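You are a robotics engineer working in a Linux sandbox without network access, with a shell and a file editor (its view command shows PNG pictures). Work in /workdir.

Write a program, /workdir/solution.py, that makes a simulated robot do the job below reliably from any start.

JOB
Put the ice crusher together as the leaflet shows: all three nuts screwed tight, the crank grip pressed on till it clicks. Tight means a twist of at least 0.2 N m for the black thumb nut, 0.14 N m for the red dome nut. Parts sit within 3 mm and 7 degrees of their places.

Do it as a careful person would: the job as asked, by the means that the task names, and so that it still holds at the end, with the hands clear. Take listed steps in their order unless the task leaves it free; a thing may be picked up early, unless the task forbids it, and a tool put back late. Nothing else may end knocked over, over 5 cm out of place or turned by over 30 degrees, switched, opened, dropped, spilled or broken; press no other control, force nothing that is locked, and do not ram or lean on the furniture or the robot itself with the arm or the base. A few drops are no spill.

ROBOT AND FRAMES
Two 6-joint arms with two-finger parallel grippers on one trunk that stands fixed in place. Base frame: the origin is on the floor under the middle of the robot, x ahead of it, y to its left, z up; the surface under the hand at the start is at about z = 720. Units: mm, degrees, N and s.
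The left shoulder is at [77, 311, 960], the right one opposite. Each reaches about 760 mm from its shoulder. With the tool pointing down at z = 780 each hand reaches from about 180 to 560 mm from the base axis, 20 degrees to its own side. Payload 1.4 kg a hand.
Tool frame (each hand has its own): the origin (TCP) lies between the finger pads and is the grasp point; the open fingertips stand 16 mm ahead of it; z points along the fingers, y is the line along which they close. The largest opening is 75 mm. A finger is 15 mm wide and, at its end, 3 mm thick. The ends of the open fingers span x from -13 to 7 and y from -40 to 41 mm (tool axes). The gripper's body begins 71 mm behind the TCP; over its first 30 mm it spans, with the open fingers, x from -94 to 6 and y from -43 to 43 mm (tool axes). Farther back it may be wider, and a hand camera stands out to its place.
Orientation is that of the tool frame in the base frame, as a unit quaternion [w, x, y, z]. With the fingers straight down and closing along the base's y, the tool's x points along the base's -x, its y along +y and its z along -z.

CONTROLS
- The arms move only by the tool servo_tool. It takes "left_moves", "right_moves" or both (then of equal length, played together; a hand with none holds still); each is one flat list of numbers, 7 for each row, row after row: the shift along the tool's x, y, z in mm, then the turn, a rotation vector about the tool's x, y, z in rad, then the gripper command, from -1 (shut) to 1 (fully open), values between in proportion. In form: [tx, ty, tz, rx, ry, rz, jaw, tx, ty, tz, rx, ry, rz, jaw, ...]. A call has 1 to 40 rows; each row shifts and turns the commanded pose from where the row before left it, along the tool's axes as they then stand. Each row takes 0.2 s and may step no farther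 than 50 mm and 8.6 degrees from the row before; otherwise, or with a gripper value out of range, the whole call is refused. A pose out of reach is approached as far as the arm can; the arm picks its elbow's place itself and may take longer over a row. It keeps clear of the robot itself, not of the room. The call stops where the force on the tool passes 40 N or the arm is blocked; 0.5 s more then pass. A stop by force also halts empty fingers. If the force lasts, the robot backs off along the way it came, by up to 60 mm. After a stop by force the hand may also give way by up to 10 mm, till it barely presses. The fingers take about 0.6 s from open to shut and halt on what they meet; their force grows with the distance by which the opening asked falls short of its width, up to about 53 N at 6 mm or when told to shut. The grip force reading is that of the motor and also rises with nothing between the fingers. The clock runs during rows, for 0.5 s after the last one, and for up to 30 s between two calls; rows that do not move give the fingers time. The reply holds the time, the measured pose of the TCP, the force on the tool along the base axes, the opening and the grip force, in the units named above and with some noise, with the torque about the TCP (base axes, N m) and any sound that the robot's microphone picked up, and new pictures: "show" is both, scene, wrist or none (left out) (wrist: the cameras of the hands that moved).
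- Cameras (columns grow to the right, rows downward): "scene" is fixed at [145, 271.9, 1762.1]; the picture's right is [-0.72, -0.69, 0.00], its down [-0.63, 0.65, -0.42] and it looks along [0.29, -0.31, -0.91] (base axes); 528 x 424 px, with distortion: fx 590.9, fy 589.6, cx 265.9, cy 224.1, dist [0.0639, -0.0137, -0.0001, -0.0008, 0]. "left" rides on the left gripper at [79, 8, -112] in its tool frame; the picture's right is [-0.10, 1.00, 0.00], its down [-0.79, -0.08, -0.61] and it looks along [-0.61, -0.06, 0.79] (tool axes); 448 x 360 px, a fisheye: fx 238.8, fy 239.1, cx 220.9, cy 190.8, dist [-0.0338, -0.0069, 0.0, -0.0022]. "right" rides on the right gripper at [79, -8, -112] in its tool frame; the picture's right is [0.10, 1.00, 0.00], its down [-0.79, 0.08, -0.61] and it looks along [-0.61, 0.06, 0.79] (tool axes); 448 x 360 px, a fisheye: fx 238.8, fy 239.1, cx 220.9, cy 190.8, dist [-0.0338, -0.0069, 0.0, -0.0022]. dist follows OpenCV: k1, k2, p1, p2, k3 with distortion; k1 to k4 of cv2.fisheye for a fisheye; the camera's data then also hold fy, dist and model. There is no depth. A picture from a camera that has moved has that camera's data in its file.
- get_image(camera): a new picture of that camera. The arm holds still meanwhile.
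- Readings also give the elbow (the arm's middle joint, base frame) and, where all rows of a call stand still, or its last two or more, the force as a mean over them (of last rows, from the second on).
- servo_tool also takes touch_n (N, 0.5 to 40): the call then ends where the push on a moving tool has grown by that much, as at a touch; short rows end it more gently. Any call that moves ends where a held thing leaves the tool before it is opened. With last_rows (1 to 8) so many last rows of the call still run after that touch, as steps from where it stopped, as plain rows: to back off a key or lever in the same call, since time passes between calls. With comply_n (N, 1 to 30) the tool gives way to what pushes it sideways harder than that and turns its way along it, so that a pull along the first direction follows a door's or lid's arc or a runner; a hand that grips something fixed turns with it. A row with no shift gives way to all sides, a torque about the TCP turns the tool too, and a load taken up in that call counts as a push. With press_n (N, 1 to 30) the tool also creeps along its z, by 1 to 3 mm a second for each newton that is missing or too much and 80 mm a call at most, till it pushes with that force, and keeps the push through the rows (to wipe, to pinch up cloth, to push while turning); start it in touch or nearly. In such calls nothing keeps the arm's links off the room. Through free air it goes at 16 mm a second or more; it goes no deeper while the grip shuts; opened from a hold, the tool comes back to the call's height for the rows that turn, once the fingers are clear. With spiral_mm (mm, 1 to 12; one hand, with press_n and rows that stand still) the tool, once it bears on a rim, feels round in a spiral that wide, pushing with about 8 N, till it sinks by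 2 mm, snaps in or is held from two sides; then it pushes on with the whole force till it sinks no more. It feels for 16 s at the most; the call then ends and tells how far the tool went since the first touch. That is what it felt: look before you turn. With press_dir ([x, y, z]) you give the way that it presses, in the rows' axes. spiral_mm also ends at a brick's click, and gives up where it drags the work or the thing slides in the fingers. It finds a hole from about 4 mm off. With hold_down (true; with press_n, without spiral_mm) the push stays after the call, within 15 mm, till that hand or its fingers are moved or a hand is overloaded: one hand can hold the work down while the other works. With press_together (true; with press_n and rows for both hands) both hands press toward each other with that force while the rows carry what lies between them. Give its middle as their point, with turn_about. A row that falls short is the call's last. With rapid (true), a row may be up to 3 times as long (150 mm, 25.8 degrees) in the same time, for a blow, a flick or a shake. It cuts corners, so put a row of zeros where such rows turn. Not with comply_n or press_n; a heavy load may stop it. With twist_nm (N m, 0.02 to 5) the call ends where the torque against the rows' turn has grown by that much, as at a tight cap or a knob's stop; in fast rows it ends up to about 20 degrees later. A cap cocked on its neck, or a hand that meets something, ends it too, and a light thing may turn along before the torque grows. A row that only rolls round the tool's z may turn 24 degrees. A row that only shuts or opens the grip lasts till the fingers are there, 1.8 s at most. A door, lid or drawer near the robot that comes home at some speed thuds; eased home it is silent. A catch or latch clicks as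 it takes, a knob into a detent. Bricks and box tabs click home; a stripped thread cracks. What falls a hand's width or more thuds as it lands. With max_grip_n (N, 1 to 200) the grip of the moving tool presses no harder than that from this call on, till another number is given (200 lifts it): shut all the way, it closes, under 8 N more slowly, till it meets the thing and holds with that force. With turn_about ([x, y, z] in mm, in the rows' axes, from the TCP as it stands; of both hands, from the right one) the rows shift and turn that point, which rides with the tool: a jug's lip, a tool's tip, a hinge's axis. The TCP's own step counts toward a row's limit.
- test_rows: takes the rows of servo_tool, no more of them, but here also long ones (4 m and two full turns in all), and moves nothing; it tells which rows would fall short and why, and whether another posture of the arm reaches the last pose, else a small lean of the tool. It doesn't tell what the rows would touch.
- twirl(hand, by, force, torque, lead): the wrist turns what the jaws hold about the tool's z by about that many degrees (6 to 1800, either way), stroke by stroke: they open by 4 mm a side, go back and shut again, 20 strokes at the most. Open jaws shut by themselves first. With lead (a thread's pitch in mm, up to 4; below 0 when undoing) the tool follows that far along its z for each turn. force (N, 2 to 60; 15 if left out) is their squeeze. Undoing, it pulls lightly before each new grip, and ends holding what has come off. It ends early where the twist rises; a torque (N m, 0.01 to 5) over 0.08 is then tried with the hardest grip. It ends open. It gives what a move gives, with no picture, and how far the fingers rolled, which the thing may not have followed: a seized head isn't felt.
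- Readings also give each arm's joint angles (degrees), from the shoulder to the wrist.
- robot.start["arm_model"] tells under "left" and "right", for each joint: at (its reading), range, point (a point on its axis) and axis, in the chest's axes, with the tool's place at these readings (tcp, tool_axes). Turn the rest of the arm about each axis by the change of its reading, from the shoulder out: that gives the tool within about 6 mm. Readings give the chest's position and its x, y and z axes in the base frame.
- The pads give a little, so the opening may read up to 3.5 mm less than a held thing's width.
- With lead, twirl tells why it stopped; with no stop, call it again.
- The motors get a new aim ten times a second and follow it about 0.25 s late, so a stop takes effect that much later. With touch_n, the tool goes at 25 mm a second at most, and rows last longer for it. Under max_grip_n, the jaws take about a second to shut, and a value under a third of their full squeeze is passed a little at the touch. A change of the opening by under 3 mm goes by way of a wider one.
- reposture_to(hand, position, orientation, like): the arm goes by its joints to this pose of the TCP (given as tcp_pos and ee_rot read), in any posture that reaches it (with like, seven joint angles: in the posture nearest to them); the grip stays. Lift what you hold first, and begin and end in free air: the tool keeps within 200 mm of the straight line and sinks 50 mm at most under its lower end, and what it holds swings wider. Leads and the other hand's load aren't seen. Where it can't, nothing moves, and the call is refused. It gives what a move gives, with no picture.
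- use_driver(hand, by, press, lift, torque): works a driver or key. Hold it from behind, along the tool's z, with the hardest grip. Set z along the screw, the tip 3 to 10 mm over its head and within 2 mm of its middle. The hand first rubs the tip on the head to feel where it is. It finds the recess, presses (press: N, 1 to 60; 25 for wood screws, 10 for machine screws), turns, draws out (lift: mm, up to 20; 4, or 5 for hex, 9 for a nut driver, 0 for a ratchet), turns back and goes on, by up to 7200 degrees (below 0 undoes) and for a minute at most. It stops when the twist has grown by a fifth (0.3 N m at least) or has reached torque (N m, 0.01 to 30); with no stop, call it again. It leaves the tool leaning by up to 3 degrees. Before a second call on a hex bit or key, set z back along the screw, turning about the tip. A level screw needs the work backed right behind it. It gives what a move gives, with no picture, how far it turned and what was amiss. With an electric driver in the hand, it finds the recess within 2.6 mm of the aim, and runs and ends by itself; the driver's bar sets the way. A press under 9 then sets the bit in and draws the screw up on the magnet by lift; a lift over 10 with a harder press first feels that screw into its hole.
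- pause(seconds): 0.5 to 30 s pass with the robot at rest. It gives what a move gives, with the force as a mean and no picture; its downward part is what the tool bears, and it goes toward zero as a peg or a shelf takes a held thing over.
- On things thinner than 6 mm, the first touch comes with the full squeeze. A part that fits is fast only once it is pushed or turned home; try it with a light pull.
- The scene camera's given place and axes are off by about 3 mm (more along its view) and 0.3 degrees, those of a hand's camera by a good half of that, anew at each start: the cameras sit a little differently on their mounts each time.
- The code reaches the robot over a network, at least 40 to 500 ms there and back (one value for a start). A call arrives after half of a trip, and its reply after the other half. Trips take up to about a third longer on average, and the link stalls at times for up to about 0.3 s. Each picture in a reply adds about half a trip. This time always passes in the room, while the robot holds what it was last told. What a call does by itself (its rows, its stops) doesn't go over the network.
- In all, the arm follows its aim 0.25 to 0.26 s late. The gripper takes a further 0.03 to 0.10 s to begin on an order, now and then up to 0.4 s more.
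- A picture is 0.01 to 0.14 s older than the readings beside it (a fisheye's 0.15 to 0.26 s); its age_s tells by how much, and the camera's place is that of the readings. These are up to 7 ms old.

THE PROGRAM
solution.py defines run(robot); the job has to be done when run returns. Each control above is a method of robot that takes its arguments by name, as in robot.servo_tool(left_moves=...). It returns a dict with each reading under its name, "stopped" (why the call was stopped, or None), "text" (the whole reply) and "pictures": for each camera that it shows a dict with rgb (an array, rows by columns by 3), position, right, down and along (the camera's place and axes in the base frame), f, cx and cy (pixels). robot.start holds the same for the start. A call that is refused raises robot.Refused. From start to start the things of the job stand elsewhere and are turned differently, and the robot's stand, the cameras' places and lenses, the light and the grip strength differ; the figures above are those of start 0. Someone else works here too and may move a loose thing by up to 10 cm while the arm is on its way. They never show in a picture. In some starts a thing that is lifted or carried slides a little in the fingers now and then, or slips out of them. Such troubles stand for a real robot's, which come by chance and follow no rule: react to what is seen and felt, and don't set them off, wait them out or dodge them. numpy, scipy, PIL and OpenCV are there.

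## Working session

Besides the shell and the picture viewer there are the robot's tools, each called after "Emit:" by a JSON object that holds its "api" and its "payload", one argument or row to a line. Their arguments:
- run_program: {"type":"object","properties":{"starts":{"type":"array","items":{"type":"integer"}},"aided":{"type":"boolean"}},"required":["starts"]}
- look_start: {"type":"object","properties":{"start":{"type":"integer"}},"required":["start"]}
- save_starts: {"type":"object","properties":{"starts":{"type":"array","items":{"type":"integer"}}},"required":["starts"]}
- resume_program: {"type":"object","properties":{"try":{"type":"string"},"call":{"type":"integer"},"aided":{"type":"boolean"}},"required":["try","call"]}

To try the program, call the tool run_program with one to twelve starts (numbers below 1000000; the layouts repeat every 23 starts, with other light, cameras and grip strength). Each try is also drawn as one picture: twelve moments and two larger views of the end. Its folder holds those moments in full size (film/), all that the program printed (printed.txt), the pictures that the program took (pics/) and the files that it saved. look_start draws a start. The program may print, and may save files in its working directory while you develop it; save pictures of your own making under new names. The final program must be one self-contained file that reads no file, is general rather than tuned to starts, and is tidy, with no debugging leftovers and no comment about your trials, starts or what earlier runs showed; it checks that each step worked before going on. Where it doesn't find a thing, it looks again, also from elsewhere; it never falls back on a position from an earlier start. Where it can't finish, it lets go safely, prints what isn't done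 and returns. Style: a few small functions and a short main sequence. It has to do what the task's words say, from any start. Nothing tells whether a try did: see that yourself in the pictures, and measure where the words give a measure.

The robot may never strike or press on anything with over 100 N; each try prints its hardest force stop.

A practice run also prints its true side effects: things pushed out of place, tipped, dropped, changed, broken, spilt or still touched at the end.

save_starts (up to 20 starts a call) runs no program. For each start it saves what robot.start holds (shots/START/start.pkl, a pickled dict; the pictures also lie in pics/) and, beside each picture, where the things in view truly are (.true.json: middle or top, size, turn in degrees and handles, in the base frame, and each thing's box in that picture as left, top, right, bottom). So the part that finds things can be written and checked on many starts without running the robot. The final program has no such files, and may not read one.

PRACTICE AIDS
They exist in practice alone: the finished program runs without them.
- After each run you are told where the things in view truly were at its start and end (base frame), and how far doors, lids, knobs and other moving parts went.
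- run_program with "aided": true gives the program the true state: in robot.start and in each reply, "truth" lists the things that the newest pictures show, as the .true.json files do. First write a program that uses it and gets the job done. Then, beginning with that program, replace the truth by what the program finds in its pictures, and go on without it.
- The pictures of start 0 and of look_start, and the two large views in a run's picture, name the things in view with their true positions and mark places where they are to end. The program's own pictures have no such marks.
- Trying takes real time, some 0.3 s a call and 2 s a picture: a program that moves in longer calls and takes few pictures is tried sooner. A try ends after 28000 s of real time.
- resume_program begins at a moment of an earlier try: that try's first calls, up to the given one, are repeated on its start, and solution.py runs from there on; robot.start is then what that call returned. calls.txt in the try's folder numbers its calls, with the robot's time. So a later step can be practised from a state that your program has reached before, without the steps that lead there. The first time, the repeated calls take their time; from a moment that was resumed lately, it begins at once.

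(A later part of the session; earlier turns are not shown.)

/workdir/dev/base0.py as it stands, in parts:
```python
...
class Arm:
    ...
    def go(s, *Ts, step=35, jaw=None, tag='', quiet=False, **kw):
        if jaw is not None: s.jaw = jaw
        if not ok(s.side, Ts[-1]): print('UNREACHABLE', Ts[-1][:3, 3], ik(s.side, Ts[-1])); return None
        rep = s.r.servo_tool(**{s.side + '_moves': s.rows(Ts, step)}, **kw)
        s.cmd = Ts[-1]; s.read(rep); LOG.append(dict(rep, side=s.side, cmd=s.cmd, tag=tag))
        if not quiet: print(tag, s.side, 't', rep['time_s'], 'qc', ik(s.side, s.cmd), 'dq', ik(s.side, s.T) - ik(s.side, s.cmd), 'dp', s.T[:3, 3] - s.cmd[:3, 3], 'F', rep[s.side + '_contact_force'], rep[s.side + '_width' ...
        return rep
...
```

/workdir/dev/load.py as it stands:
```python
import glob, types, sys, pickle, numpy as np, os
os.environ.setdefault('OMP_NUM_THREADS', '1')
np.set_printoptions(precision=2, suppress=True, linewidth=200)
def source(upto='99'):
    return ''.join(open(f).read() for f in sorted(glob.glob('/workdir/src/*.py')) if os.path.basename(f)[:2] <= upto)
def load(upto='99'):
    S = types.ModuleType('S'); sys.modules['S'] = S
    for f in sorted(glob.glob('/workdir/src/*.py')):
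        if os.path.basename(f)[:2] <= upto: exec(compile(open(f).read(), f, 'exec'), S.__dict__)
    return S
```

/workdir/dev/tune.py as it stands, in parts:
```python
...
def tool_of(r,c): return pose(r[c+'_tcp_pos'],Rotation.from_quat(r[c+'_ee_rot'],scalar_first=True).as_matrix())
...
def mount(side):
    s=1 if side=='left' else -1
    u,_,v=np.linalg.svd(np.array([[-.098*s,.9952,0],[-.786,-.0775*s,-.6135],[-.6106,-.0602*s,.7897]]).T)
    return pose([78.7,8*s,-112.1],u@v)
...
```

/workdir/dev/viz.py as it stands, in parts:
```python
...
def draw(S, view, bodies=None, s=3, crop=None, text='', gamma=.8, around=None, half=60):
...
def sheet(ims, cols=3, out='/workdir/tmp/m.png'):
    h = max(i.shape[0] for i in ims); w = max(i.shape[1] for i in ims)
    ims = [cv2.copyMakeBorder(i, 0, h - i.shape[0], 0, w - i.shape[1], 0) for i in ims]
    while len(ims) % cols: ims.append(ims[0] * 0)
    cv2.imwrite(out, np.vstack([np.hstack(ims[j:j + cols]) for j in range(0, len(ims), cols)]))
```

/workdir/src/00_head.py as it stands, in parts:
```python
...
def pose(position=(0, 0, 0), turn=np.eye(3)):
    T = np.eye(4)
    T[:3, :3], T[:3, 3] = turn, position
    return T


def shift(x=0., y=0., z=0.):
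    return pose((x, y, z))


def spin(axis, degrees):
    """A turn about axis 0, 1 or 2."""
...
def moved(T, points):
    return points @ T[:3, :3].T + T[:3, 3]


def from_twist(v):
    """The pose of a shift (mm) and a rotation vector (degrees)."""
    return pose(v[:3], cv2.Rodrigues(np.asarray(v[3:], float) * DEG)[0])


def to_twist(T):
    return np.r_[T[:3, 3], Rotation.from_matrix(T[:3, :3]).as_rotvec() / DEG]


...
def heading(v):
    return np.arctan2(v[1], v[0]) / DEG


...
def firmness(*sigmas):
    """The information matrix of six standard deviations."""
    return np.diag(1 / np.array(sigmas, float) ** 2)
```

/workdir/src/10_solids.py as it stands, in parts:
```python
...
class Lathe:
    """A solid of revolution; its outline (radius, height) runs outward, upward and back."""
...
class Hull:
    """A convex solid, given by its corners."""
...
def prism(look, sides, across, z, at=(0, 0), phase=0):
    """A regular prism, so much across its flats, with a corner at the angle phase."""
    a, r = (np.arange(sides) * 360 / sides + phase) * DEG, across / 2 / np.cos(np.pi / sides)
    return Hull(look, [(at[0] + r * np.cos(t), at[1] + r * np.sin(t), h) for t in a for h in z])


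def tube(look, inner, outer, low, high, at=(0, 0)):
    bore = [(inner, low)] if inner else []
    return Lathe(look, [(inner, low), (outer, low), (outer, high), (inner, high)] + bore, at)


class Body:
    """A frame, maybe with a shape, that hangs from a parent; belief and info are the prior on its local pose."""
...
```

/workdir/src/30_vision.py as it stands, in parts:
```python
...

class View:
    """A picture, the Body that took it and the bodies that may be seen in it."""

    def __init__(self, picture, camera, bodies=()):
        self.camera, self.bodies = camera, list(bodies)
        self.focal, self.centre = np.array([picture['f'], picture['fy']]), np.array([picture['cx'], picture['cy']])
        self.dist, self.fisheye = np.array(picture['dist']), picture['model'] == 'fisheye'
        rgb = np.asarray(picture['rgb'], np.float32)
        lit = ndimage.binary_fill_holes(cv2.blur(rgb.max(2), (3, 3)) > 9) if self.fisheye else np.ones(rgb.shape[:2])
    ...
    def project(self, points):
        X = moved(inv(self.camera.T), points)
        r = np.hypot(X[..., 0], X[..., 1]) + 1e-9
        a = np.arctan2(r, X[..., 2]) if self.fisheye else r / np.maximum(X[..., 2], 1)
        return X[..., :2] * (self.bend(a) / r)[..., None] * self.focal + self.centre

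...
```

View /workdir/tmp/m.png

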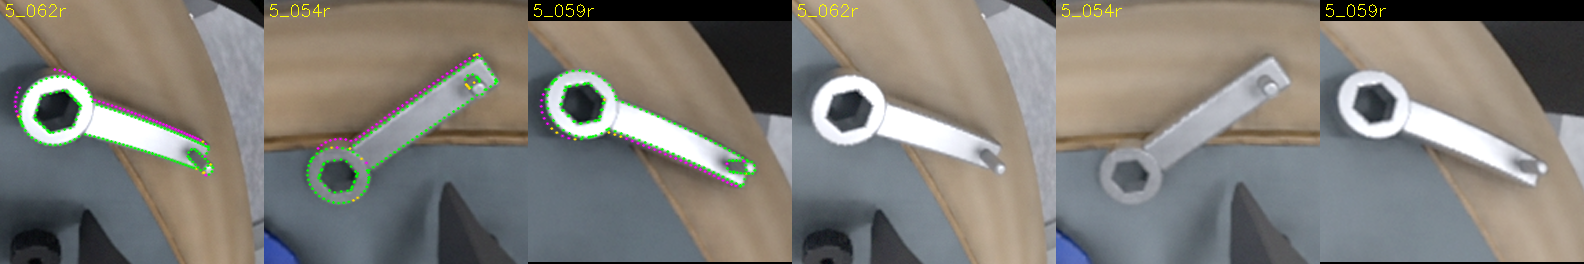

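View /workdir/tmp/m2.png

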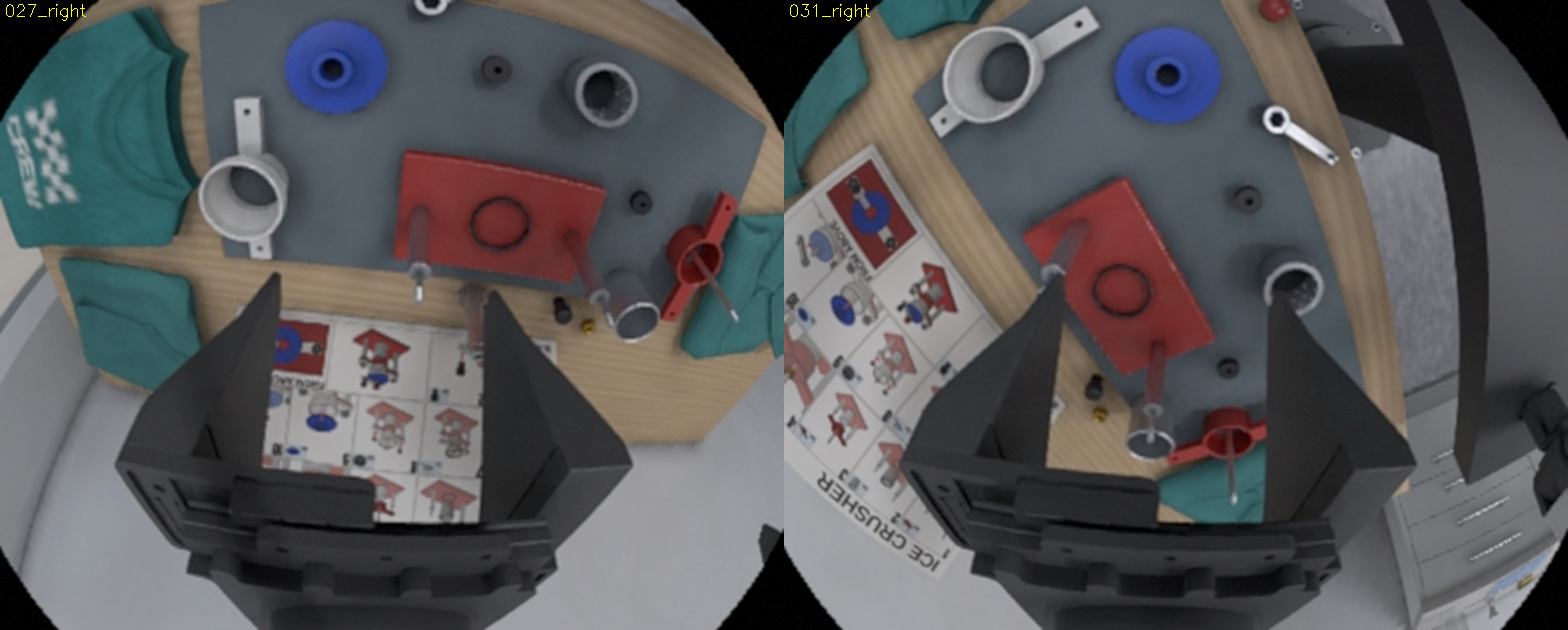

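```bash
cd /workdir/dev; cat > t_hand.py <<'E'
from tune import *
L=[r for r in pickle.load(open('/workdir/runs/005_start0/log.pkl','rb')) if r['tag']=='pic']
H=[box('hand',(-96,8),(-46,46),(-86,-63)),prism('hand',8,64,(-150,-86),(-44,0),22.5),box('hand',(-125,-10),(-34,34),(-205,-135)),
   Hull('hand',[(x,y-8,z) for y in (-15,15) for x,z in ((-14,-105),(-14,-135),(62,-107),(84,-92),(100,-113),(78,-132))])]
ims=[]
for r in L[8:]:
    for c,p in r['pictures'].items():
        if c!='left' or len(ims)>=4: continue
        o='right'
        h=Body('h',local=tool_of(r,c)@from_twist([0,0,0,-2.4,0,.5])); cam=Body('c',local=mount(c),parent=h)
        T=tool_of(r,o); T=shift(3,-12,-6)@T@from_twist([0,0,0,1.2,4,1.5])
        v=View(p,cam); im=viz.draw(S,v,'none',1.75,gamma=.55)
        for s in H:
            for a,b in s.lines:
                u=v.project(moved(T,np.linspace(a,b,6)))*1.75; cv2.polylines(im,[np.int32(u)],False,(0,255,0),1)
        ims.append(im)
viz.sheet(ims,2)
E
python3 t_hand.py
```

```text
(no output)
```

View /workdir/tmp/m.png

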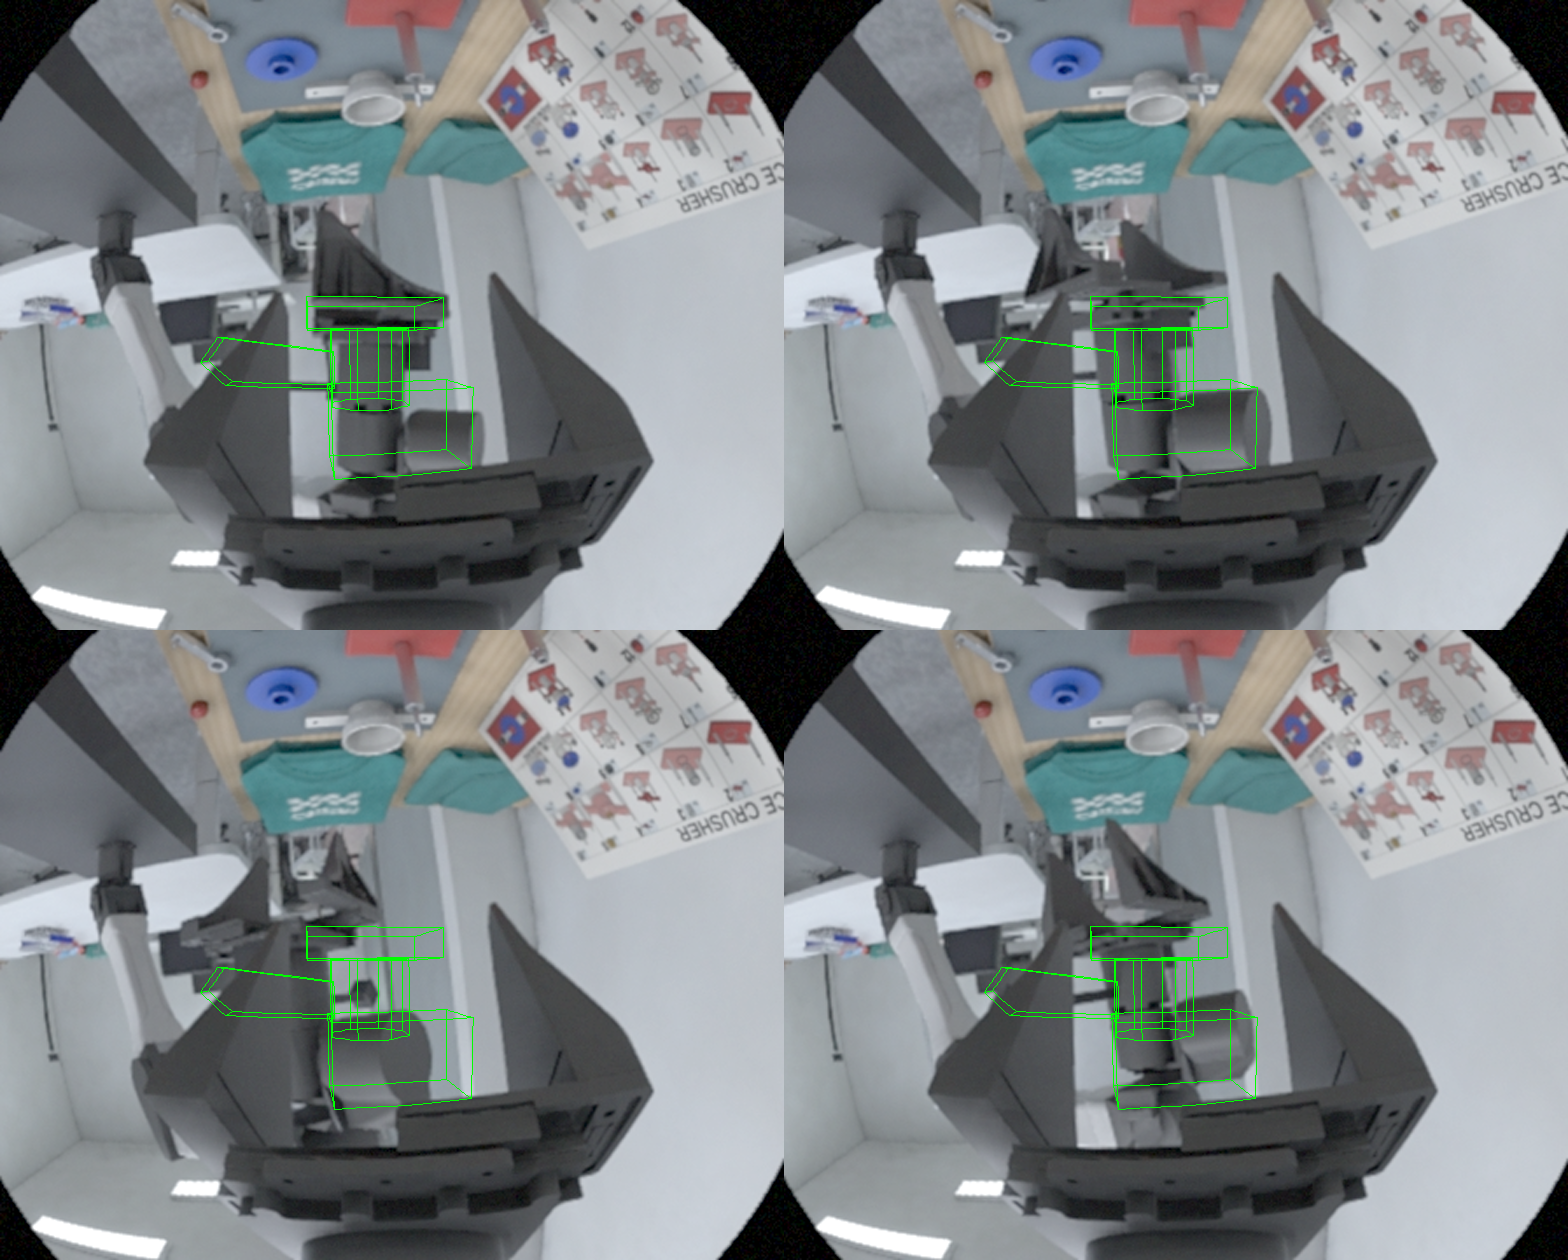

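```bash
cd /workdir; cat > src/20_parts.py <<'E'
# ---------------------------------------------------------------- the parts, each with its foot at the origin

TABLE, BOARD = 720, 729                 # heights
STUD, PIN = 78.2, 63                    # from the shaft to a stud and to the crank's pin
SIDES = (-1, 1)


def hole(radius, top, at=(0, 0)):
    return tube('hole', 0, radius, top - 1, top + .05, at)


def wings(look, low, high):
    return [solid for s in SIDES for solid in (box(look, (32 * s, 91.3 * s), (-12, 12), (low, high)),
                                               hole(3.3, high, (s * STUD, 0)))]


def post(x):
    return [tube('steel', 0, 9, 13, 111.7, (x, 0)), tube('steel', 0, 2.8, 111.7, 133, (x, 0)),
            tube('thread', 0, 2.8, 133, 146.5, (x, 0))]


SHAPES = {
    'board': [box('mat', (-298, 298), (-147.5, 147.5), (0, 9))],
    'stand': [box('red', (-99.3, 99.3), (-59.3, 59.3), (0, 13.5)), tube('black', 27, 29.5, 13.5, 20.6),
              *post(-STUD), *post(STUD)],
    'cup': [Lathe('steel', [(0, 0), (25, 0), (28.9, 68.3), (25.7, 68.3), (22, 3), (0, 3)]), hole(22, 3)],
    'housing': [tube('red', 29.8, 34.1, 0, 33.8), tube('red', 0, 10, 0, 6), box('red', (-31, 31), (-4, 4), (0, 5.5)),
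                tube('steel', 0, 4, 6, 116), tube('thread', 0, 3, 116, 125.5), *wings('red', 23, 33.8)],
    'bush': [tube('brass', 0, 10, 0, 11.7), hole(4, 11.7)],
    'ring': [tube('steel', 23.3, 29.4, 0, 39)],
    'rotor': [Lathe('steel', [(0, 0), (16, 0), (16, 20), (9.5, 27), (9.6, 87.5), (0, 87.5)]),
              prism('steel', 6, 13.6, (87.5, 97.7), phase=30), hole(4.1, 97.7)],
    'hopper': [Lathe('white', [(30.3, 0), (34, 0), (34, 11.2), (42.7, 35.4), (42.7, 49.5), (39, 49.5), (39, 35.4),
                               (30.3, 11.2), (30.3, 0)]), *wings('white', 0, 11.2)],
    'lid': [Lathe('blue', [(0, 0), (38, 0), (38, 4.7), (44, 4.7), (44, 8.6), (16.8, 8.6), (16.8, 23.7), (0, 23.7)]),
            hole(10.3, 23.7)],
    'crank': [tube('steel', 0, 12.2, 0, 9.3), prism('hole', 6, 13.8, (8.3, 9.35), phase=30),
              box('steel', (10, 70.8), (-5.7, 5.7), (2, 8.2)), tube('steel', 0, 2.4, 8.2, 21, (PIN, 0))],
    'nut': [tube('black', 0, 12.5, 0, 14.6), hole(3.1, 14.6)],
    'dome': [Lathe('red', [(0, 0), (12.2, 0), (12.2, 14.8), (8.1, 18.3), (0, 20)])],
    'grip': [Lathe('black', [(0, 0), (7.4, 0), (7.4, 11), (11.1, 19.3), (11.1, 31), (6, 33.3), (0, 33.8)])],
}


def finger(s):
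    """The three convex pieces of a finger whose pad lies at y = 0."""
    tip = [(7.2, 0, 14.3), (7.2, .7, 14.3), (.4, 0, 13), (.4, .7, 13), (-9.3, 0, 9.6)]
    waist = [(-27, .4, -14), (-27, 2.4, -14), (7.2, 0, -17), (7.2, 6.5, -17)]
    knee = [(-44, 1.8, -31), (-44, 6, -31), (-44, 1.8, -70), (-44, 24.3, -70), (-44, 20.6, -54.7)]
    front = [(7.9, 21.6, -54.7), (7.9, 24.3, -70), (7.9, 2, -70)]
    heel = [(-94, 2, -57), (-94, 2, -70), (-94, 20, -70), (-94, 20, -60)]
    return [Hull('hand', np.array(c) * [1, s, 1]) for c in (tip + waist, waist + knee + front, knee + heel)]


def hand_body(s):
    """Palm, motors and camera of the left (1) or right (-1) hand."""
    camera = [(x, 8 * s + y, z) for y in (-15, 15) for x, z in ((65, -118), (88, -100), (104, -121), (81, -139))]
    return [box('hand', (-96, 8), (-46, 46), (-86, -63)), prism('hand', 8, 64, (-150, -86), (-44, 0)),
            prism('hand', 8, 160, (-230, -150), (-44, 0)), box('hand', (-14, 85), (8 * s - 5, 8 * s + 5), (-140, -126)),
            Hull('hand', camera)]


E
cat > src/40_arm.py <<'E'
# ---------------------------------------------------------------- the arms

LOWEST, HIGHEST = np.array([-130, -80, 28, -82, -80, -110.]), np.array([130, 112, 168, 83, 80, 110.])
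FOREARM, ELBOW_BEND = np.hypot(60, 245), np.arctan2(60, 245)


def forward(q):
    """The tool's pose in the shoulder's frame."""
    return (spin(2, q[0]) @ shift(20) @ spin(1, q[1]) @ shift(z=264) @ spin(1, q[2]) @ shift(-60, 0, 245)
            @ spin(1, q[3]) @ shift(z=74) @ spin(0, -q[4]) @ spin(2, q[5]) @ shift(44, 0, 166.35))


def backward(T):
    """The joint angles for a pose in the shoulder's frame; the elbow is straight if it is too far."""
    wrist = moved(T, np.array([-44, 0, -166.35]))
    M = spin(2, -heading(wrist)) @ T
    lean = np.arctan2(M[0, 2], M[2, 2]) % (2 * np.pi)
    r, z = np.hypot(*wrist[:2]) - 20 - 74 * np.sin(lean), wrist[2] - 74 * np.cos(lean)
    bend = np.arccos(np.clip((r * r + z * z - 264 ** 2 - FOREARM ** 2) / (2 * 264 * FOREARM), -1, 1))
    upper = np.arctan2(r, z) - np.arctan2(FOREARM * np.sin(bend), 264 + FOREARM * np.cos(bend))
    return np.array([heading(wrist) * DEG, upper, bend + ELBOW_BEND, lean - upper - bend - ELBOW_BEND,
                     np.arcsin(np.clip(M[1, 2], -1, 1)), np.arctan2(M[1, 0], M[1, 1])]) / DEG


def leeway(q):
    """How far the joints are from their limits."""
    return min((q - LOWEST).min(), (HIGHEST - q).min())


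def aimed(yaw, pitch):
    """A tool that points down, with its fingers swung ahead by the pitch, toward the heading yaw."""
    return spin(2, yaw) @ spin(1, 180 - pitch)


class Kinematics:
    """Links an arm's readings to its true pose, and learns their errors from the pictures (a Kalman filter).

    The errors: offsets of the joints, of the shoulder and of the tool, and a rest that fades as the arm moves on.
    """
    REST = np.array([1.5, 1.5, 1.5, .3, .3, .3])

    def __init__(self, sign):
        self.shoulder, self.error = shift(60, 300 * sign, 960), np.zeros(24)
        self.last = np.array([0, 35, 90, 45, 0, 0.])
        self.spread = np.diag(np.r_[1, 1, 1, 3, 2.5, 1.5, [12] * 3, [.7] * 3, [1.5] * 3, [.5] * 3, self.REST] ** 2)
        self.learn(self.last, self.shoulder @ forward(self.last), firmness(7, 7, 7, 99, 99, 99))

    def pose_at(self, q, error=None):
        e = self.error if error is None else error
        return self.shoulder @ from_twist(e[6:12]) @ forward(q + e[:6]) @ from_twist(e[12:18] + e[18:])

    def joints_for(self, T):
        return backward(self.ends[0] @ T @ self.ends[1]) - self.error[:6]

    def slopes(self, q):
        back = inv(self.pose_at(q))
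        return np.array([to_twist(back @ self.pose_at(q, self.error + d)) for d in .01 * np.eye(24)]).T / .01

    def expect(self, q):
        """The true pose to expect at these joints, and how firmly."""
        keep = np.r_[np.ones(18), np.full(6, np.exp(-np.linalg.norm(q - self.last) / 30 - .1))]
        self.error, self.last = self.error * keep, q
        self.spread = self.spread * np.outer(keep, keep) + np.diag((1 - keep ** 2) * np.tile(self.REST, 4) ** 2)
        J = self.slopes(q)
        return self.pose_at(q), np.linalg.inv(J @ self.spread @ J.T)

    def learn(self, q, T, info):
        for _ in range(2):
            J = self.slopes(q)
            gain = self.spread @ J.T @ np.linalg.solve(np.eye(6) + info @ J @ self.spread @ J.T, info)
            step = gain @ (to_twist(inv(self.pose_at(q)) @ T) + (J @ step if _ else 0)) - (step if _ else 0)
            self.error = self.error + step
        self.spread = (np.eye(24) - gain @ J) @ self.spread
        self.ends = inv(self.shoulder @ from_twist(self.error[6:12])), inv(from_twist(self.error[12:18] + self.error[18:]))


class Arm:
    """One arm with its gripper and camera; its moves make up for the joints' friction."""

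    def __init__(self, robot, side):
        self.robot, self.side, sign = robot, side, 1 if side == 'left' else -1
        self.model, self.jaw = Kinematics(sign), 1
        self.hand = Body(side + ' hand', hand_body(sign))
        self.fingers = [Body('finger', finger(s), parent=self.hand) for s in SIDES]
        self.slack = np.outer(SIDES, [.4, 1.3, 1.1, .85, .75, .55])     # lead of the command, going down and up
        self.read(robot.start)
        self.camera = Body('camera', local=inv(self.model.shoulder @ forward(self.q)) @ camera_pose(robot.start['pictures'][side]),
                           parent=self.hand, info=firmness(1.7, 1.7, 1.7, .01, .01, .01))
        self.command = self.q

    def read(self, reply):
        get = lambda name: np.array(reply[f'{self.side}_{name}'])
        turn = Rotation.from_quat(np.roll(get('ee_rot'), -1)).as_matrix()
        self.q = backward(inv(self.model.shoulder) @ pose(get('tcp_pos'), turn))
        self.reply, self.force, self.width = reply, get('contact_force'), float(get('width'))
        self.hand.put(self.model.pose_at(self.q))
        for s, body in zip(SIDES, self.fingers):
            body.local = shift(y=s * self.width / 2)

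    def rows(self, commands):
        """The rows that take the commanded pose through these joint angles."""
        rows, here = [], forward(self.command)
        for there in map(forward, commands):
            step = to_twist(inv(here) @ there)
            count = int(max(np.linalg.norm(step[:3]) / 49, np.linalg.norm(step[3:]) / 8.5)) + 1
            for k in range(count):
                back = from_twist(step * -k / count)[:3, :3]
                rows.append([*back @ step[:3] / count, *step[3:] * DEG / count, self.jaw])
            here = there
        return np.array(rows)

    def send(self, commands, **options):
        rows = self.rows(commands)
        for k in range(0, len(rows), 40):
            self.read(self.robot.servo_tool(**{self.side + '_moves': rows[k:k + 40].ravel().tolist()}, **options))
            if self.reply['stopped']:
                break
        self.command = commands[-1]

    def follow(self, path, rest=2, **options):
        """Moves through joint angles, one row each, with the command ahead of each joint by its friction."""
        commands, lead, way, before, start = [], self.command - self.q, np.zeros(6), self.q, self.q
        for q in path:
            way = np.where(abs(q - before) > .04, np.sign(q - before), way)
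            before = np.where(abs(q - before) > .04, q, before)
            commands.append(before + np.where(way > 0, self.slack[1], np.where(way < 0, self.slack[0], lead)))
        self.send(commands + commands[-1:] * rest, **options)
        self.way = way
E
python3 - <<'E'
s=open('/workdir/src/30_vision.py').read()
s=s.replace('''class View:''','''def camera_pose(picture):
    u, _, v = np.linalg.svd(np.c_[picture['right'], picture['down'], picture['along']])
    return pose(picture['position'], u @ v)


class View:''',1)
open('/workdir/src/30_vision.py','w').write(s)
E
cat > dev/harness.py <<'E'
import sys, pickle, time, json, os
sys.path.insert(0,'/workdir/dev')
from load import *
S=load(); globals().update({k:v for k,v in S.__dict__.items() if not k.startswith('__')})
class Logged:
    def __init__(s,robot): s.r=robot; s.log=[]; s.start=robot.start; s.Refused=robot.Refused; s.n=0
    def __getattr__(s,name):
        f=getattr(s.r,name)
        def g(**kw):
            t=time.time(); rep=f(**kw); s.n+=1; s.log.append(dict(call=name,kw=kw,rep=rep,real=time.time()-t)); return rep
        return g
    def save(s): pickle.dump(s.log,open('log.pkl','wb'))
def extra(rep):
    skip = ('tcp_pos', 'ee_rot', 'contact_force', 'moment', 'width', 'grip_force', 'joint angles', 'elbow', 'chest', 'joints allow', 'time_s', 'truth')
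    return [l for l in rep['text'].split('\n') if not any(k in l.split(':')[0] for k in skip)]
E
cat > solution.py <<'E'
import sys; sys.path.insert(0,'/workdir/dev')
from harness import *
def run(robot):
    robot=Logged(robot); rng=np.random.default_rng(0); D=[]
    for side in ('right','left'):
        a=Arm(robot,side); s=1 if side=='left' else -1
        print(side,a.camera.local.round(4))
        def go(q,n,rest,tag):
            q0=a.q; a.follow([q0+(q-q0)*k/n for k in range(1,n+1)],rest=rest); e=a.q-q; d=forward(a.q)[:3,3]-forward(q)[:3,3]
            print(tag,'t',a.reply['time_s'],'want',q-q0,'err',e,'lead',a.command-a.q,'dp',d.round(1),a.reply['stopped']); D.append((side,tag,q0,q,a.q,a.command))
        def wait(t):
            q0=a.q; a.read(robot.pause(seconds=t)); print('   wait',t,a.q-q0,a.force)
        for p,pitch in (((450,120*s,930),25),((330,200*s,880),5)):
            T=shift(*p)@aimed(-20*s,pitch); q=a.model.joints_for(T)
            go(q,8,0,'big'); wait(.5); wait(1); wait(2)
            for size in (6,2,1):
                for k in range(3):
                    T=shift(*rng.normal(0,size,3))@T; q=a.model.joints_for(T); go(q,1,0,'small%d'%size); wait(.5)
            T=shift(z=-40)@T; q=a.model.joints_for(T); go(q,8,0,'down'); wait(.5)
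            T=shift(z=40)@T; q=a.model.joints_for(T); go(q,8,0,'up'); wait(.5)
        go(a.model.joints_for(shift(300,330*s,960)@aimed(0,10)),6,0,'park')
    robot.save()
E
```

```text
(no output)
```

Emit:
{"api": "run_program", "payload": {
  "starts": [0,1],
  "aided": true
}}

```text
start 0: the program ran to its end; ended at 147 s after 106 calls; force stops 0; side effects: none; picture: runs/006_start0/film.png
truly, at the start (base frame, mm): crusher stand middle [482.0, 14.0, 803.0], turned -90.0 degrees; steel catch cup middle [540.0, 184.0, 763.0], turned 3.0 degrees; red mill housing middle [467.0, 259.0, 792.0], turned 0.0 degrees; brass bush middle [618.0, 175.0, 726.0], turned -36.0 degrees; toothed ring middle [326.0, 73.0, 748.0], turned 4.0 degrees; toothed rotor middle [596.0, 11.0, 769.0], turned -100.0 degrees; white hopper middle [467.0, -231.0, 754.0], turned 0.0 degrees; blue hopper lid middle [347.0, -151.0, 741.0], turned 180.0 degrees; crank arm middle [263.0, -52.0, 738.0], turned 124.0 degrees; black thumb nut middle [333.0, -17.0, 736.0], turned -151.0 degrees; black thumb nut middle [427.0, 160.0, 736.0], turned 49.0 degrees; red dome nut middle [236.0, -173.0, 730.0], turned 64.0 degrees; black crank grip middle [587.0, 120.0, 737.0], turned -174.0 degrees; crusher parts board middle [422.0, 14.0, 724.0], turned -90.0 degrees; teal t-shirt middle [490.0, 478.0, 734.0]; folded teal t-shirt middle [402.0, -485.0, 749.0], turned 1.0 degrees
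truly, at the end (base frame, mm): crusher stand middle [482.0, 14.0, 803.0], turned -90.0 degrees; steel catch cup middle [540.0, 184.0, 763.0], turned 3.0 degrees; red mill housing middle [467.0, 259.0, 792.0], turned 0.0 degrees; brass bush middle [618.0, 175.0, 726.0], turned -36.0 degrees; toothed ring middle [326.0, 73.0, 748.0], turned 4.0 degrees; toothed rotor middle [596.0, 11.0, 769.0], turned -100.0 degrees; white hopper middle [467.0, -231.0, 754.0], turned 0.0 degrees; blue hopper lid middle [347.0, -151.0, 741.0], turned 180.0 degrees; crank arm middle [263.0, -52.0, 738.0], turned 124.0 degrees; black thumb nut middle [333.0, -17.0, 736.0], turned -151.0 degrees; black thumb nut middle [427.0, 160.0, 736.0], turned 49.0 degrees; red dome nut middle [236.0, -173.0, 730.0], turned 64.0 degrees; black crank grip middle [587.0, 120.0, 737.0], turned -174.0 degrees; folded teal t-shirt middle [402.0, -485.0, 749.0], turned 1.0 degrees; folded teal t-shirt middle [397.0, -467.0, 729.0], turned -1.0 degrees; teal t-shirt middle [490.0, 478.0, 734.0]
21.2 want [-0.03 -2.5   1.19  0.71 -0.07 -0.09] err [-0.01 -0.4   0.4   0.06 -0.29  0.03] lead [-0.53 -0.9   0.7   0.79 -0.46 -0.58] dp [-2.2 -0.1  0.4] None
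   wait 0.5 [ 0.02 -0.18  0.09  0.07 -0.11  0.02] [ 4.7 -0.5 -0.1]
small6 t 123.4 want [-0.28  1.56 -4.16  2.56  0.43 -0.31] err [ 0.21  0.14 -0.04 -0.49 -0.22  0.14] lead [-0.61  1.16 -1.06  1.34  0.97 -0.69] dp [ 2.2 -0.3 -0.7] None
   wait 0.5 [-0.05  0.15 -0.05  0.51  0.12 -0.04] [-4.9  2.9 -0.5]
small2 t 125.9 want [ 0.34 -0.56  0.64 -0.29  0.06  0.4 ] err [ 0.23  0.    0.36 -0.13  0.01  0.06] lead [ 0.17 -1.3   0.74 -0.72  0.74  0.49] dp [-1.   1.7 -1.4] None
   wait 0.5 [ 0.04 -0.36  0.2  -0.06  0.04 -0.07] [ 5.8 -2.5  0.6]
small2 t 128.1 want [-0.28 -0.12 -0.48  0.59 -0.05  0.  ] err [-0.09 -0.04 -0.42  0.2  -0.11 -0.04] lead [-0.31 -1.26 -0.68  0.65 -0.64  0.6 ] dp [ 1.2 -1.3  1.8] None
   wait 0.5 [ 0.07 -0.24 -0.09  0.15 -0.33  0.19] [ 1.1  0.2 -3.3]
small2 t 130.2 want [-0.16  0.63  0.74 -0.93  0.46 -0.32] err [ 0.09  0.49  0.09  0.21 -0.09  0.03] lead [-0.49  0.81  1.01 -1.06  0.84 -0.58] dp [-1.9  0.9 -2.5] None
   wait 0.5 [-0.04  0.07  0.17 -0.35  0.02 -0.04] [0.  1.3 2.9]
small1 t 132.4 want [-0.05 -0.94 -0.04  0.3   0.06  0.01] err [ 0.03  0.18 -0.64  0.59  0.05 -0.13] lead [-0.43 -1.48 -0.46  0.26  0.7  -0.41] dp [ 1.  -0.2  1.8] None
   wait 0.5 [ 0.   -0.18 -0.13 -0.03  0.06  0.01] [ 1.7  0.9 -3.3]
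small1 t 134.7 want [-0.23 -0.02  0.59 -0.35 -0.1  -0.07] err [ 0.06 -0.01 -0.18  0.29 -0.08  0.11] lead [-0.46 -1.27  1.28 -1.14 -0.67 -0.66] dp [-0.1  0.2  0.8] None
   wait 0.5 [ 0.03 -0.11  0.12 -0.14 -0.09  0.03] [ 5.8 -1.2  0.6]
small1 t 136.9 want [-0.3  -0.12  0.2  -0.05  0.19 -0.35] err [ 0.13 -0.18  0.26 -0.09 -0.06  0.07] lead [-0.53 -1.12  0.84 -0.76  0.81 -0.62] dp [-0.6  0.8 -0.2] None
   wait 0.5 [ 0.01 -0.01  0.04 -0.03  0.   -0.11] [ 4.5 -0.7  0.7]
down t 140.5 want [-0.14  3.97  5.05 -9.    0.05  0.03] err [ 0.    0.2   0.63 -0.12  0.05 -0.05] lead [-0.37  1.1   0.47 -0.73  0.7  -0.5 ] dp [-3.6  1.5 -3.1] None
   wait 0.5 [ 0.03  0.01  0.01 -0.25  0.04  0.03] [0.6 1.2 3.1]
up t 144.1 want [-0.03 -3.98 -5.98  9.49 -0.09  0.03] err [-0.06 -0.14 -0.25  0.09 -0.33 -0.24] lead [-0.31 -1.16 -0.85  0.76 -0.42 -0.31] dp [ 0.7 -1.8  1.6] None
   wait 0.5 [-0.05  0.02 -0.03  0.23 -0.05  0.06] [-0.3  1.3 -3.8]
park t 147.3 want [ 27.97 -16.36   0.38  11.13  -0.89   7.94] err [-0.   -0.69  0.79 -0.54  0.   -0.58] lead [ 0.4  -0.61  0.31  1.39 -0.75  1.13] dp [-1.3 -0.6 -0.8] None

start 1: the program ran to its end; ended at 128 s after 106 calls; force stops 0; side effects: none; picture: runs/006_start1/film.png
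truly, at the start (base frame, mm): crusher stand middle [482.0, -36.0, 803.0], turned -90.0 degrees; steel catch cup middle [333.0, 194.0, 763.0], turned 16.0 degrees; red mill housing middle [467.0, 209.0, 792.0], turned 0.0 degrees; brass bush middle [472.0, 149.0, 735.0], turned 129.0 degrees; toothed ring middle [287.0, 351.0, 739.0], turned 69.0 degrees; toothed rotor middle [529.0, 115.0, 778.0], turned 99.0 degrees; white hopper middle [467.0, -281.0, 754.0], turned 0.0 degrees; blue hopper lid middle [300.0, -187.0, 741.0], turned 19.0 degrees; crank arm middle [278.0, -45.0, 740.0], turned 154.0 degrees; black thumb nut middle [606.0, -154.0, 728.0], turned -31.0 degrees; black thumb nut middle [611.0, -36.0, 728.0], turned 95.0 degrees; red dome nut middle [391.0, -105.0, 739.0], turned -17.0 degrees; black crank grip middle [407.0, 42.0, 746.0], turned -128.0 degrees; crusher parts board middle [422.0, -36.0, 724.0], turned -90.0 degrees; teal t-shirt middle [490.0, 428.0, 734.0]
truly, at the end (base frame, mm): crusher stand middle [482.0, -36.0, 803.0], turned -90.0 degrees; steel catch cup middle [333.0, 194.0, 763.0], turned 16.0 degrees; red mill housing middle [467.0, 209.0, 792.0], turned 0.0 degrees; brass bush middle [472.0, 149.0, 735.0], turned 129.0 degrees; toothed ring middle [287.0, 351.0, 739.0], turned 69.0 degrees; toothed rotor middle [529.0, 115.0, 778.0], turned 99.0 degrees; white hopper middle [467.0, -281.0, 754.0], turned 0.0 degrees; blue hopper lid middle [300.0, -187.0, 741.0], turned 19.0 degrees; crank arm middle [278.0, -45.0, 740.0], turned 154.0 degrees; black thumb nut middle [606.0, -154.0, 728.0], turned -31.0 degrees; black thumb nut middle [611.0, -36.0, 728.0], turned 95.0 degrees; red dome nut middle [391.0, -105.0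, 739.0], turned -17.0 degrees; black crank grip middle [407.0, 42.0, 746.0], turned -128.0 degrees; teal t-shirt middle [490.0, 428.0, 734.0]; folded teal t-shirt middle [402.0, -535.0, 749.0], turned 1.0 degrees; folded teal t-shirt middle [397.0, -517.0, 729.0], turned -1.0 degrees
05.3 want [ 0.43 -1.99  1.5   0.66 -0.38  0.58] err [-0.07 -0.23  0.3   0.05  0.06 -0.35] lead [ 0.47 -1.07  0.8   0.8  -0.81  0.9 ] dp [-1.7  0.2 -0. ] None
   wait 0.5 [-0.01  0.04 -0.04  0.11 -0.02 -0.01] [ 4.6 -3.1 -0.3]
small6 t 107.2 want [-0.19  1.18 -3.94  2.53 -0.02  0.1 ] err [-0.03  0.3  -0.45 -0.13 -0.22 -0.09] lead [-0.37  1.   -0.65  0.98 -0.55  0.64] dp [ 2.3 -1.8  0.2] None
   wait 0.5 [-0.1   0.06 -0.08  0.51  0.14  0.02] [-3.5  1.7 -1.1]
small2 t 109.3 want [ 0.62 -0.64  1.07 -0.65  0.04  0.57] err [ 0.15  0.08 -0.01  0.13 -0.09 -0.02] lead [ 0.25 -1.38  1.11 -0.98 -0.64  0.57] dp [-0.4  0.7 -0.3] None
   wait 0.5 [ 0.05 -0.37  0.28 -0.38 -0.03  0.05] [ 5.3 -1.9 -0.1]
small2 t 111.1 want [-0.21 -0.2  -0.19  0.65  0.13 -0.03] err [-0.08  0.09 -0.29  0.35  0.16  0.09] lead [-0.32 -1.39 -0.81  0.5   0.59  0.47] dp [0.1 0.1 0.8] None
   wait 0.5 [ 0.02 -0.02 -0.06  0.19 -0.02  0.02] [ 0.5  0.2 -4.6]
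small2 t 113.0 want [-0.12  0.29  0.58 -1.12 -0.12 -0.29] err [ 0.04  0.29  0.34  0.17 -0.08 -0.02] lead [-0.44  1.01  0.76 -1.02 -0.67 -0.53] dp [-2.9  1.  -2.5] None
   wait 0.5 [ 0.03  0.01  0.27 -0.53 -0.08  0.14] [1.  1.4 2.4]
small1 t 114.8 want [-0.08 -0.69 -0.39  0.53  0.16 -0.13] err [-0.1  -0.41 -0.03  0.11  0.14 -0.15] lead [-0.3  -0.89 -1.07  0.74  0.61 -0.4 ] dp [ 0.1 -0.3  2. ] None
   wait 0.5 [-0.01 -0.27 -0.04  0.08  0.05 -0.12] [-0.8  0.6 -3.8]
small1 t 116.7 want [-0.08  0.66 -0.12  0.02 -0.17  0.08] err [-0.03  0.51 -0.49  0.41 -0.13 -0.09] lead [-0.37  0.79 -0.61  0.23 -0.62  0.64] dp [ 0.2 -0.7 -0.4] None
   wait 0.5 [-0.07  0.09 -0.08  0.1  -0.02  0.05] [-4.2  3.2 -1.9]
small1 t 118.5 want [-0.11 -0.85  0.71 -0.41  0.17 -0.16] err [ 0.09 -0.15  0.31 -0.28 -0.03  0.04] lead [-0.49 -1.15  0.79 -0.57  0.78 -0.59] dp [-0.2  0.5 -0.6] None
   wait 0.5 [-0.04 -0.12  0.03 -0.13  0.04  0.08] [ 4.2 -1.3  0.9]
down t 121.8 want [-0.06  4.05  5.   -8.7  -0.01 -0.11] err [-0.19  0.61  0.72 -0.45  0.38 -0.24] lead [-0.19  0.69  0.38 -0.4   0.37 -0.28] dp [-3.7  1.4 -5.4] None
   wait 0.5 [-0.01 -0.02  0.08 -0.28  0.05 -0.01] [-1.1  0.6  2.8]
up t 125.1 want [ 0.21 -4.36 -6.15  9.84 -0.42  0.25] err [ 0.17  0.1  -0.4   0.03 -0.12 -0.  ] lead [ 0.23 -1.4  -0.7   0.82 -0.63  0.55] dp [ 2.1 -0.3  1. ] None
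   wait 0.5 [-0.04 -0.15  0.1   0.19  0.1  -0.15] [-0.2 -2.  -2.7]
park t 128.0 want [ 27.73 -16.43   0.4   11.23  -1.24   7.91] err [ 0.07 -0.23  0.82 -0.13  0.2  -0.37] lead [ 0.33 -1.07  0.28  0.98 -0.95  0.92] dp [-3.3  0.2 -2.7] None
```

```bash
cd /workdir; head -48 runs/006_start0/printed.txt | cut -c1-200; python3 - <<'E'
import pickle
for s in (0,1):
    L=pickle.load(open(f'/workdir/runs/006_start{s}/log.pkl','rb')); print(sum(l['real'] for l in L))
E
ls -l --time-style=full-iso runs/006_start*/{solution.py,log.pkl}
```

```text
right [[   0.1    -0.79   -0.61   79.52]
 [   1.      0.08    0.06   -8.65]
 [  -0.     -0.61    0.79 -112.72]
 [   0.      0.      0.      1.  ]]
big t 2.4 want [  5.4    3.2    2.14 -30.38  -2.82 -14.85] err [0.1  0.18 0.48 0.29 0.06 0.47] lead [ 0.3   1.12  0.62 -1.14 -0.81 -1.02] dp [-3.8 -0.4 -4.2] None
   wait 0.5 [ 0.05  0.02  0.06 -0.78 -0.12 -0.37] [ 0.6 -0.2  2.8]
   wait 1 [ 0.01 -0.03  0.09 -0.06 -0.01  0.01] [ 0.8 -1.1  2. ]
   wait 2 [-0.03  0.    0.13 -0.14  0.01 -0.02] [ 0.4 -0.3  2.3]
small6 t 9.2 want [-0.28 -0.23 -1.58  1.53  0.11 -0.22] err [-0.12 -0.04 -0.08 -0.17  0.27 -0.12] lead [-0.28 -1.26 -1.02  1.02  0.48 -0.43] dp [1.  0.3 0.9] None
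   wait 0.5 [-0.02  0.08 -0.18  0.45  0.09  0.03] [ 1.   0.9 -2.4]
small6 t 11.3 want [-0.32 -0.29  0.1   0.11 -0.17 -0.32] err [ 0.17  0.25  0.12  0.31 -0.2   0.12] lead [-0.57 -1.55  0.98  0.54 -0.55 -0.67] dp [-2.1 -0.1 -2.7] None
   wait 0.5 [ 0.01 -0.07  0.25 -0.04 -0.08 -0.01] [5.8 3.9 1.3]
small6 t 13.6 want [ 0.09  2.06 -2.56 -0.31  0.17  0.14] err [ 0.26 -0.1   0.02 -0.54  0.01  0.28] lead [ 0.14  1.4  -1.12 -0.31  0.74  0.27] dp [1.1 2.9 1.2] None
   wait 0.5 [-0.03  0.04  0.03 -0.08  0.09  0.13] [-6.9 -3.7 -1.2]
small2 t 15.8 want [-0.24 -0.58  0.83  0.38 -0.1  -0.41] err [-0.09  0.39  0.1   0.28 -0.09 -0.  ] lead [-0.31 -1.69  1.    0.57 -0.66 -0.55] dp [-1.3 -1.6 -3.7] None
   wait 0.5 [-0.04 -0.1   0.07  0.17 -0.02 -0.27] [6.5 4.3 0.1]
small2 t 18.0 want [ 0.35 -1.18  1.66 -1.38  0.01  0.47] err [ 0.1   0.18  0.39  0.08 -0.17  0.04] lead [ 0.3  -1.48  0.71 -0.93 -0.49  0.51] dp [-2.2 -0.7 -3.5] None
   wait 0.5 [ 0.03 -0.01 -0.08 -0.37 -0.06  0.23] [7.8 1.7 1.2]
small2 t 20.2 want [-0.18 -0.54  0.36  0.    0.25 -0.32] err [-0.16  0.41 -0.12 -0.15  0.02 -0.08] lead [-0.24 -1.71  1.22 -0.41  0.73 -0.47] dp [ 1.3 -0.7 -2.1] None
   wait 0.5 [-0.04 -0.09  0.37 -0.07  0.07 -0.02] [6.9 3.2 2.1]
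small1 t 22.4 want [ 0.31 -0.14 -0.48  0.26 -0.14  0.2 ] err [-0.02 -0.02  0.45 -0.17 -0.01  0.06] lead [ 0.42 -1.28 -1.55  1.02 -0.74  0.49] dp [-1.3 -0.7 -2.1] None
   wait 0.5 [ 0.04  0.05 -0.25  0.2  -0.04  0.14] [ 0.5 -1.  -2.9]
small1 t 24.6 want [-0.19  0.17 -0.56  0.12  0.12 -0.35] err [-0.12  0.   -0.15  0.16  0.04  0.19] lead [-0.28  1.3  -0.95  0.69  0.71 -0.74] dp [ 0.4 -0.6  0.6] None
   wait 0.5 [-0.02  0.02  0.02 -0.03  0.03 -0.13] [-6.2 -2.3 -1.5]
small1 t 26.8 want [ 0.1   0.19  0.   -0.21 -0.05 -0.1 ] err [ 0.18  0.27 -0.11  0.01 -0.1   0.12] lead [ 0.22  1.03 -0.86 -0.86 -0.65 -0.67] dp [-0.1  1.2 -1.3] None
   wait 0.5 [ 0.05  0.06 -0.14 -0.16 -0.05 -0.1 ] [-6.  -3.5 -1.2]
down t 30.4 want [-0.23  1.67  6.72 -8.32  0.15 -0.02] err [-0.1   0.36 -0.    0.34  0.21 -0.32] lead [-0.3   0.94  1.1  -1.19  0.5  -0.23] dp [-1.5 -1.2 -2.9] None
   wait 0.5 [-0.04 -0.01  0.04 -0.28  0.07 -0.03] [0.3 1.2 2.9]
up t 34.0 want [ 0.14 -2.36 -6.51  8.41 -0.28  0.35] err [ 0.12  0.34 -0.47  0.25  0.04  0.09] lead [ 0.24 -1.64 -0.63  0.6  -0.79  0.46] dp [ 0.5  1.4 -0.2] None
   wait 0.5 [ 0.03 -0.07  0.04  0.28 -0.04 -0.09] [-0.1  0.4 -2.7]
big t 37.6 want [ -4.72 -10.43  23.7    6.28   2.03  -4.12] err [-0.04  0.04  0.29  0.56  0.22 -0.09] lead [-0.36 -1.34  0.81  0.29  0.53 -0.46] dp [-4.  -1.1 -1. ] None
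   wait 0.5 [-0.02 -0.08  0.02  0.05  0.   -0.02] [5.3 3.1 0.1]
   wait 1 [-0.01 -0.03  0.03 -0.01  0.   -0.01] [ 5.   2.2 -0.3]
   wait 2 [-0.03 -0.03  0.04 -0.01  0.   -0.03] [ 4.5  3.6 -0.6]
small6 t 44.3 want [-0.02 -1.27  0.97 -0.59 -0.21  0.03] err [ 0.06 -0.12  0.18 -0.05 -0.07 -0.  ] lead [-0.34 -1.18  0.92 -0.8  -0.68 -0.43] dp [-0.7 -0.2 -0.1] None
   wait 0.5 [-0.03  0.08 -0.06 -0.15  0.1  -0.03] [ 4.3  2.8 -0.3]
small6 t 46.5 want [ 0.14 -1.13  1.53 -0.28 -0.04  0.2 ] err [ 0.19 -0.17  0.28 -0.24  0.02 -0.11] lead [ 0.21 -1.13  0.82 -0.61 -0.77  0.66] dp [-0.7  0.7 -0.4] None
   wait 0.5 [ 0.01 -0.29  0.22 -0.26 -0.07  0.25] [4.9 2.  0.4]
small6 t 48.8 want [-0.19  1.   -1.67  1.13  0.05 -0.13] err [-0.13  0.32 -0.15 -0.08  0.19 -0.17] lead [-0.27  0.98 -0.95  0.93  0.56 -0.38] dp [ 0.8  0.1 -0.9] None
   wait 0.5 [-0.05  0.03 -0.09  0.41  0.06 -0.05] [-5.4 -0.7 -1. ]
small2 t 50.9 want [ 0.21 -0.74  0.35 -0.02 -0.26  0.26] err [ 0.13 -0.43  0.68  0.22  0.01 -0.04] lead [ 0.27 -0.87  0.42  0.33 -0.76  0.59] dp [-4.2 -0.9 -0.5] None
   wait 0.5 [-0.08 -0.02 -0.08  0.09  0.    0.03] [4.7 1.  0.3]
small2 t 53.1 want [-0.68  0.61 -1.52  0.46  0.04 -0.62] err [-0.13  0.21 -0.1   0.02 -0.15 -0.08] lead [-0.27  1.09 -1.    0.83 -0.65 -0.47] dp [ 0.6 -1.  -0.6] None
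   wait 0.5 [-0.13  0.07 -0.05  0.07  0.15 -0.23] [-5.7 -1.6 -0.3]
small2 t 55.4 want [ 0.36  0.31 -0.7   0.15 -0.01  0.42] err [ 0.06  0.3  -0.16  0.34 -0.1  -0.11] lead [ 0.34  1.   -0.94  0.51 -0.7   0.66] dp [-0.8 -0.4 -0.6] None
   wait 0.5 [ 0.04  0.33 -0.24  0.29 -0.18  0.26] [-5.  -3.1 -0.1]
small1 t 57.8 want [ 0.17 -0.73  0.05 -0.18  0.25  0.12] err [ 0.05  0.06  0.17 -0.36  0.02  0.22] lead [ 0.35 -1.36  0.93 -0.49  0.73  0.33] dp [ 0.3  0.6 -1.1] None
   wait 0.5 [-0.03  0.06 -0.07  0.08  0.25 -0.02] [ 6.   1.3 -0.4]
88.26450848579407
79.38591885566711
-rw-r--r-- 1 agent agent 459479 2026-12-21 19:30:35.015754685 +0000 runs/006_start0/log.pkl
-rw-r--r-- 1 agent agent   1329 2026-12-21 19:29:03.636410962 +0000 runs/006_start0/solution.py
-rw-r--r-- 1 agent agent 462356 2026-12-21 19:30:26.067754325 +0000 runs/006_start1/log.pkl
-rw-r--r-- 1 agent agent   1329 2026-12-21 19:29:03.543271042 +0000 runs/006_start1/solution.py
```

```bash
cd /workdir; cat > solution.py <<'E'
import sys; sys.path.insert(0,'/workdir/dev')
from harness import *
def run(robot):
    robot=Logged(robot); rng=np.random.default_rng(0); sys.stdout=open('dev.txt','w',1)
    a=Arm(robot,'right'); s=-1
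    def rep(tag): print('%-8s t %.1f'%(tag,a.reply['time_s']),'c',a.command-q,'q',a.q-q,'lead',a.command-a.q,'p',(forward(a.q)[:3,3]-forward(q)[:3,3]).round(1))
    T=shift(470,-60,900)@aimed(25,25); q=a.model.joints_for(T); q0=a.q
    a.follow([q0+(q-q0)*k/8 for k in range(1,9)],rest=5); rep('there')
    d=a.slack[1]
    a.send([q-d-1]*5); rep('back')
    a.send([q-d-1+(2*d+.5)*k/10 for k in range(1,11)]+[q+d-.5]*3); rep('wind')
    for k in range(14):
        a.send([q+d-.4+.1*k]*3); rep('up')
    a.send([q+d+.9-(2*d+.4)*k/10 for k in range(1,11)]+[q-d+.5]*3); rep('wind')
    for k in range(10):
        a.send([q-d+.4-.1*k]*3); rep('down')
    for k in range(6):
        a.send([q+rng.choice([-1,1],6)*3]*3)
        a.send([q+d*(-1)**j*f for j,f in enumerate(np.linspace(1.6,.6,10)) for _ in range(2)]+[q]); rep('dither2')
    for k in range(6):
        a.send([q+rng.choice([-1,1],6)*3]*3)
        a.send([q+d*(-1)**j*f for j,f in enumerate(np.linspace(2,.6,14))]+[q]); rep('dither1')
    for k in range(5):
        a.send([q+rng.choice([-1,1],6)*3]*3)
        a.send([q-d-1]*3+[q+d-1+k/8 for k in range(9)]+[q+d]*3); rep('ramp')
    robot.save()
E
```

```text
(no output)
```

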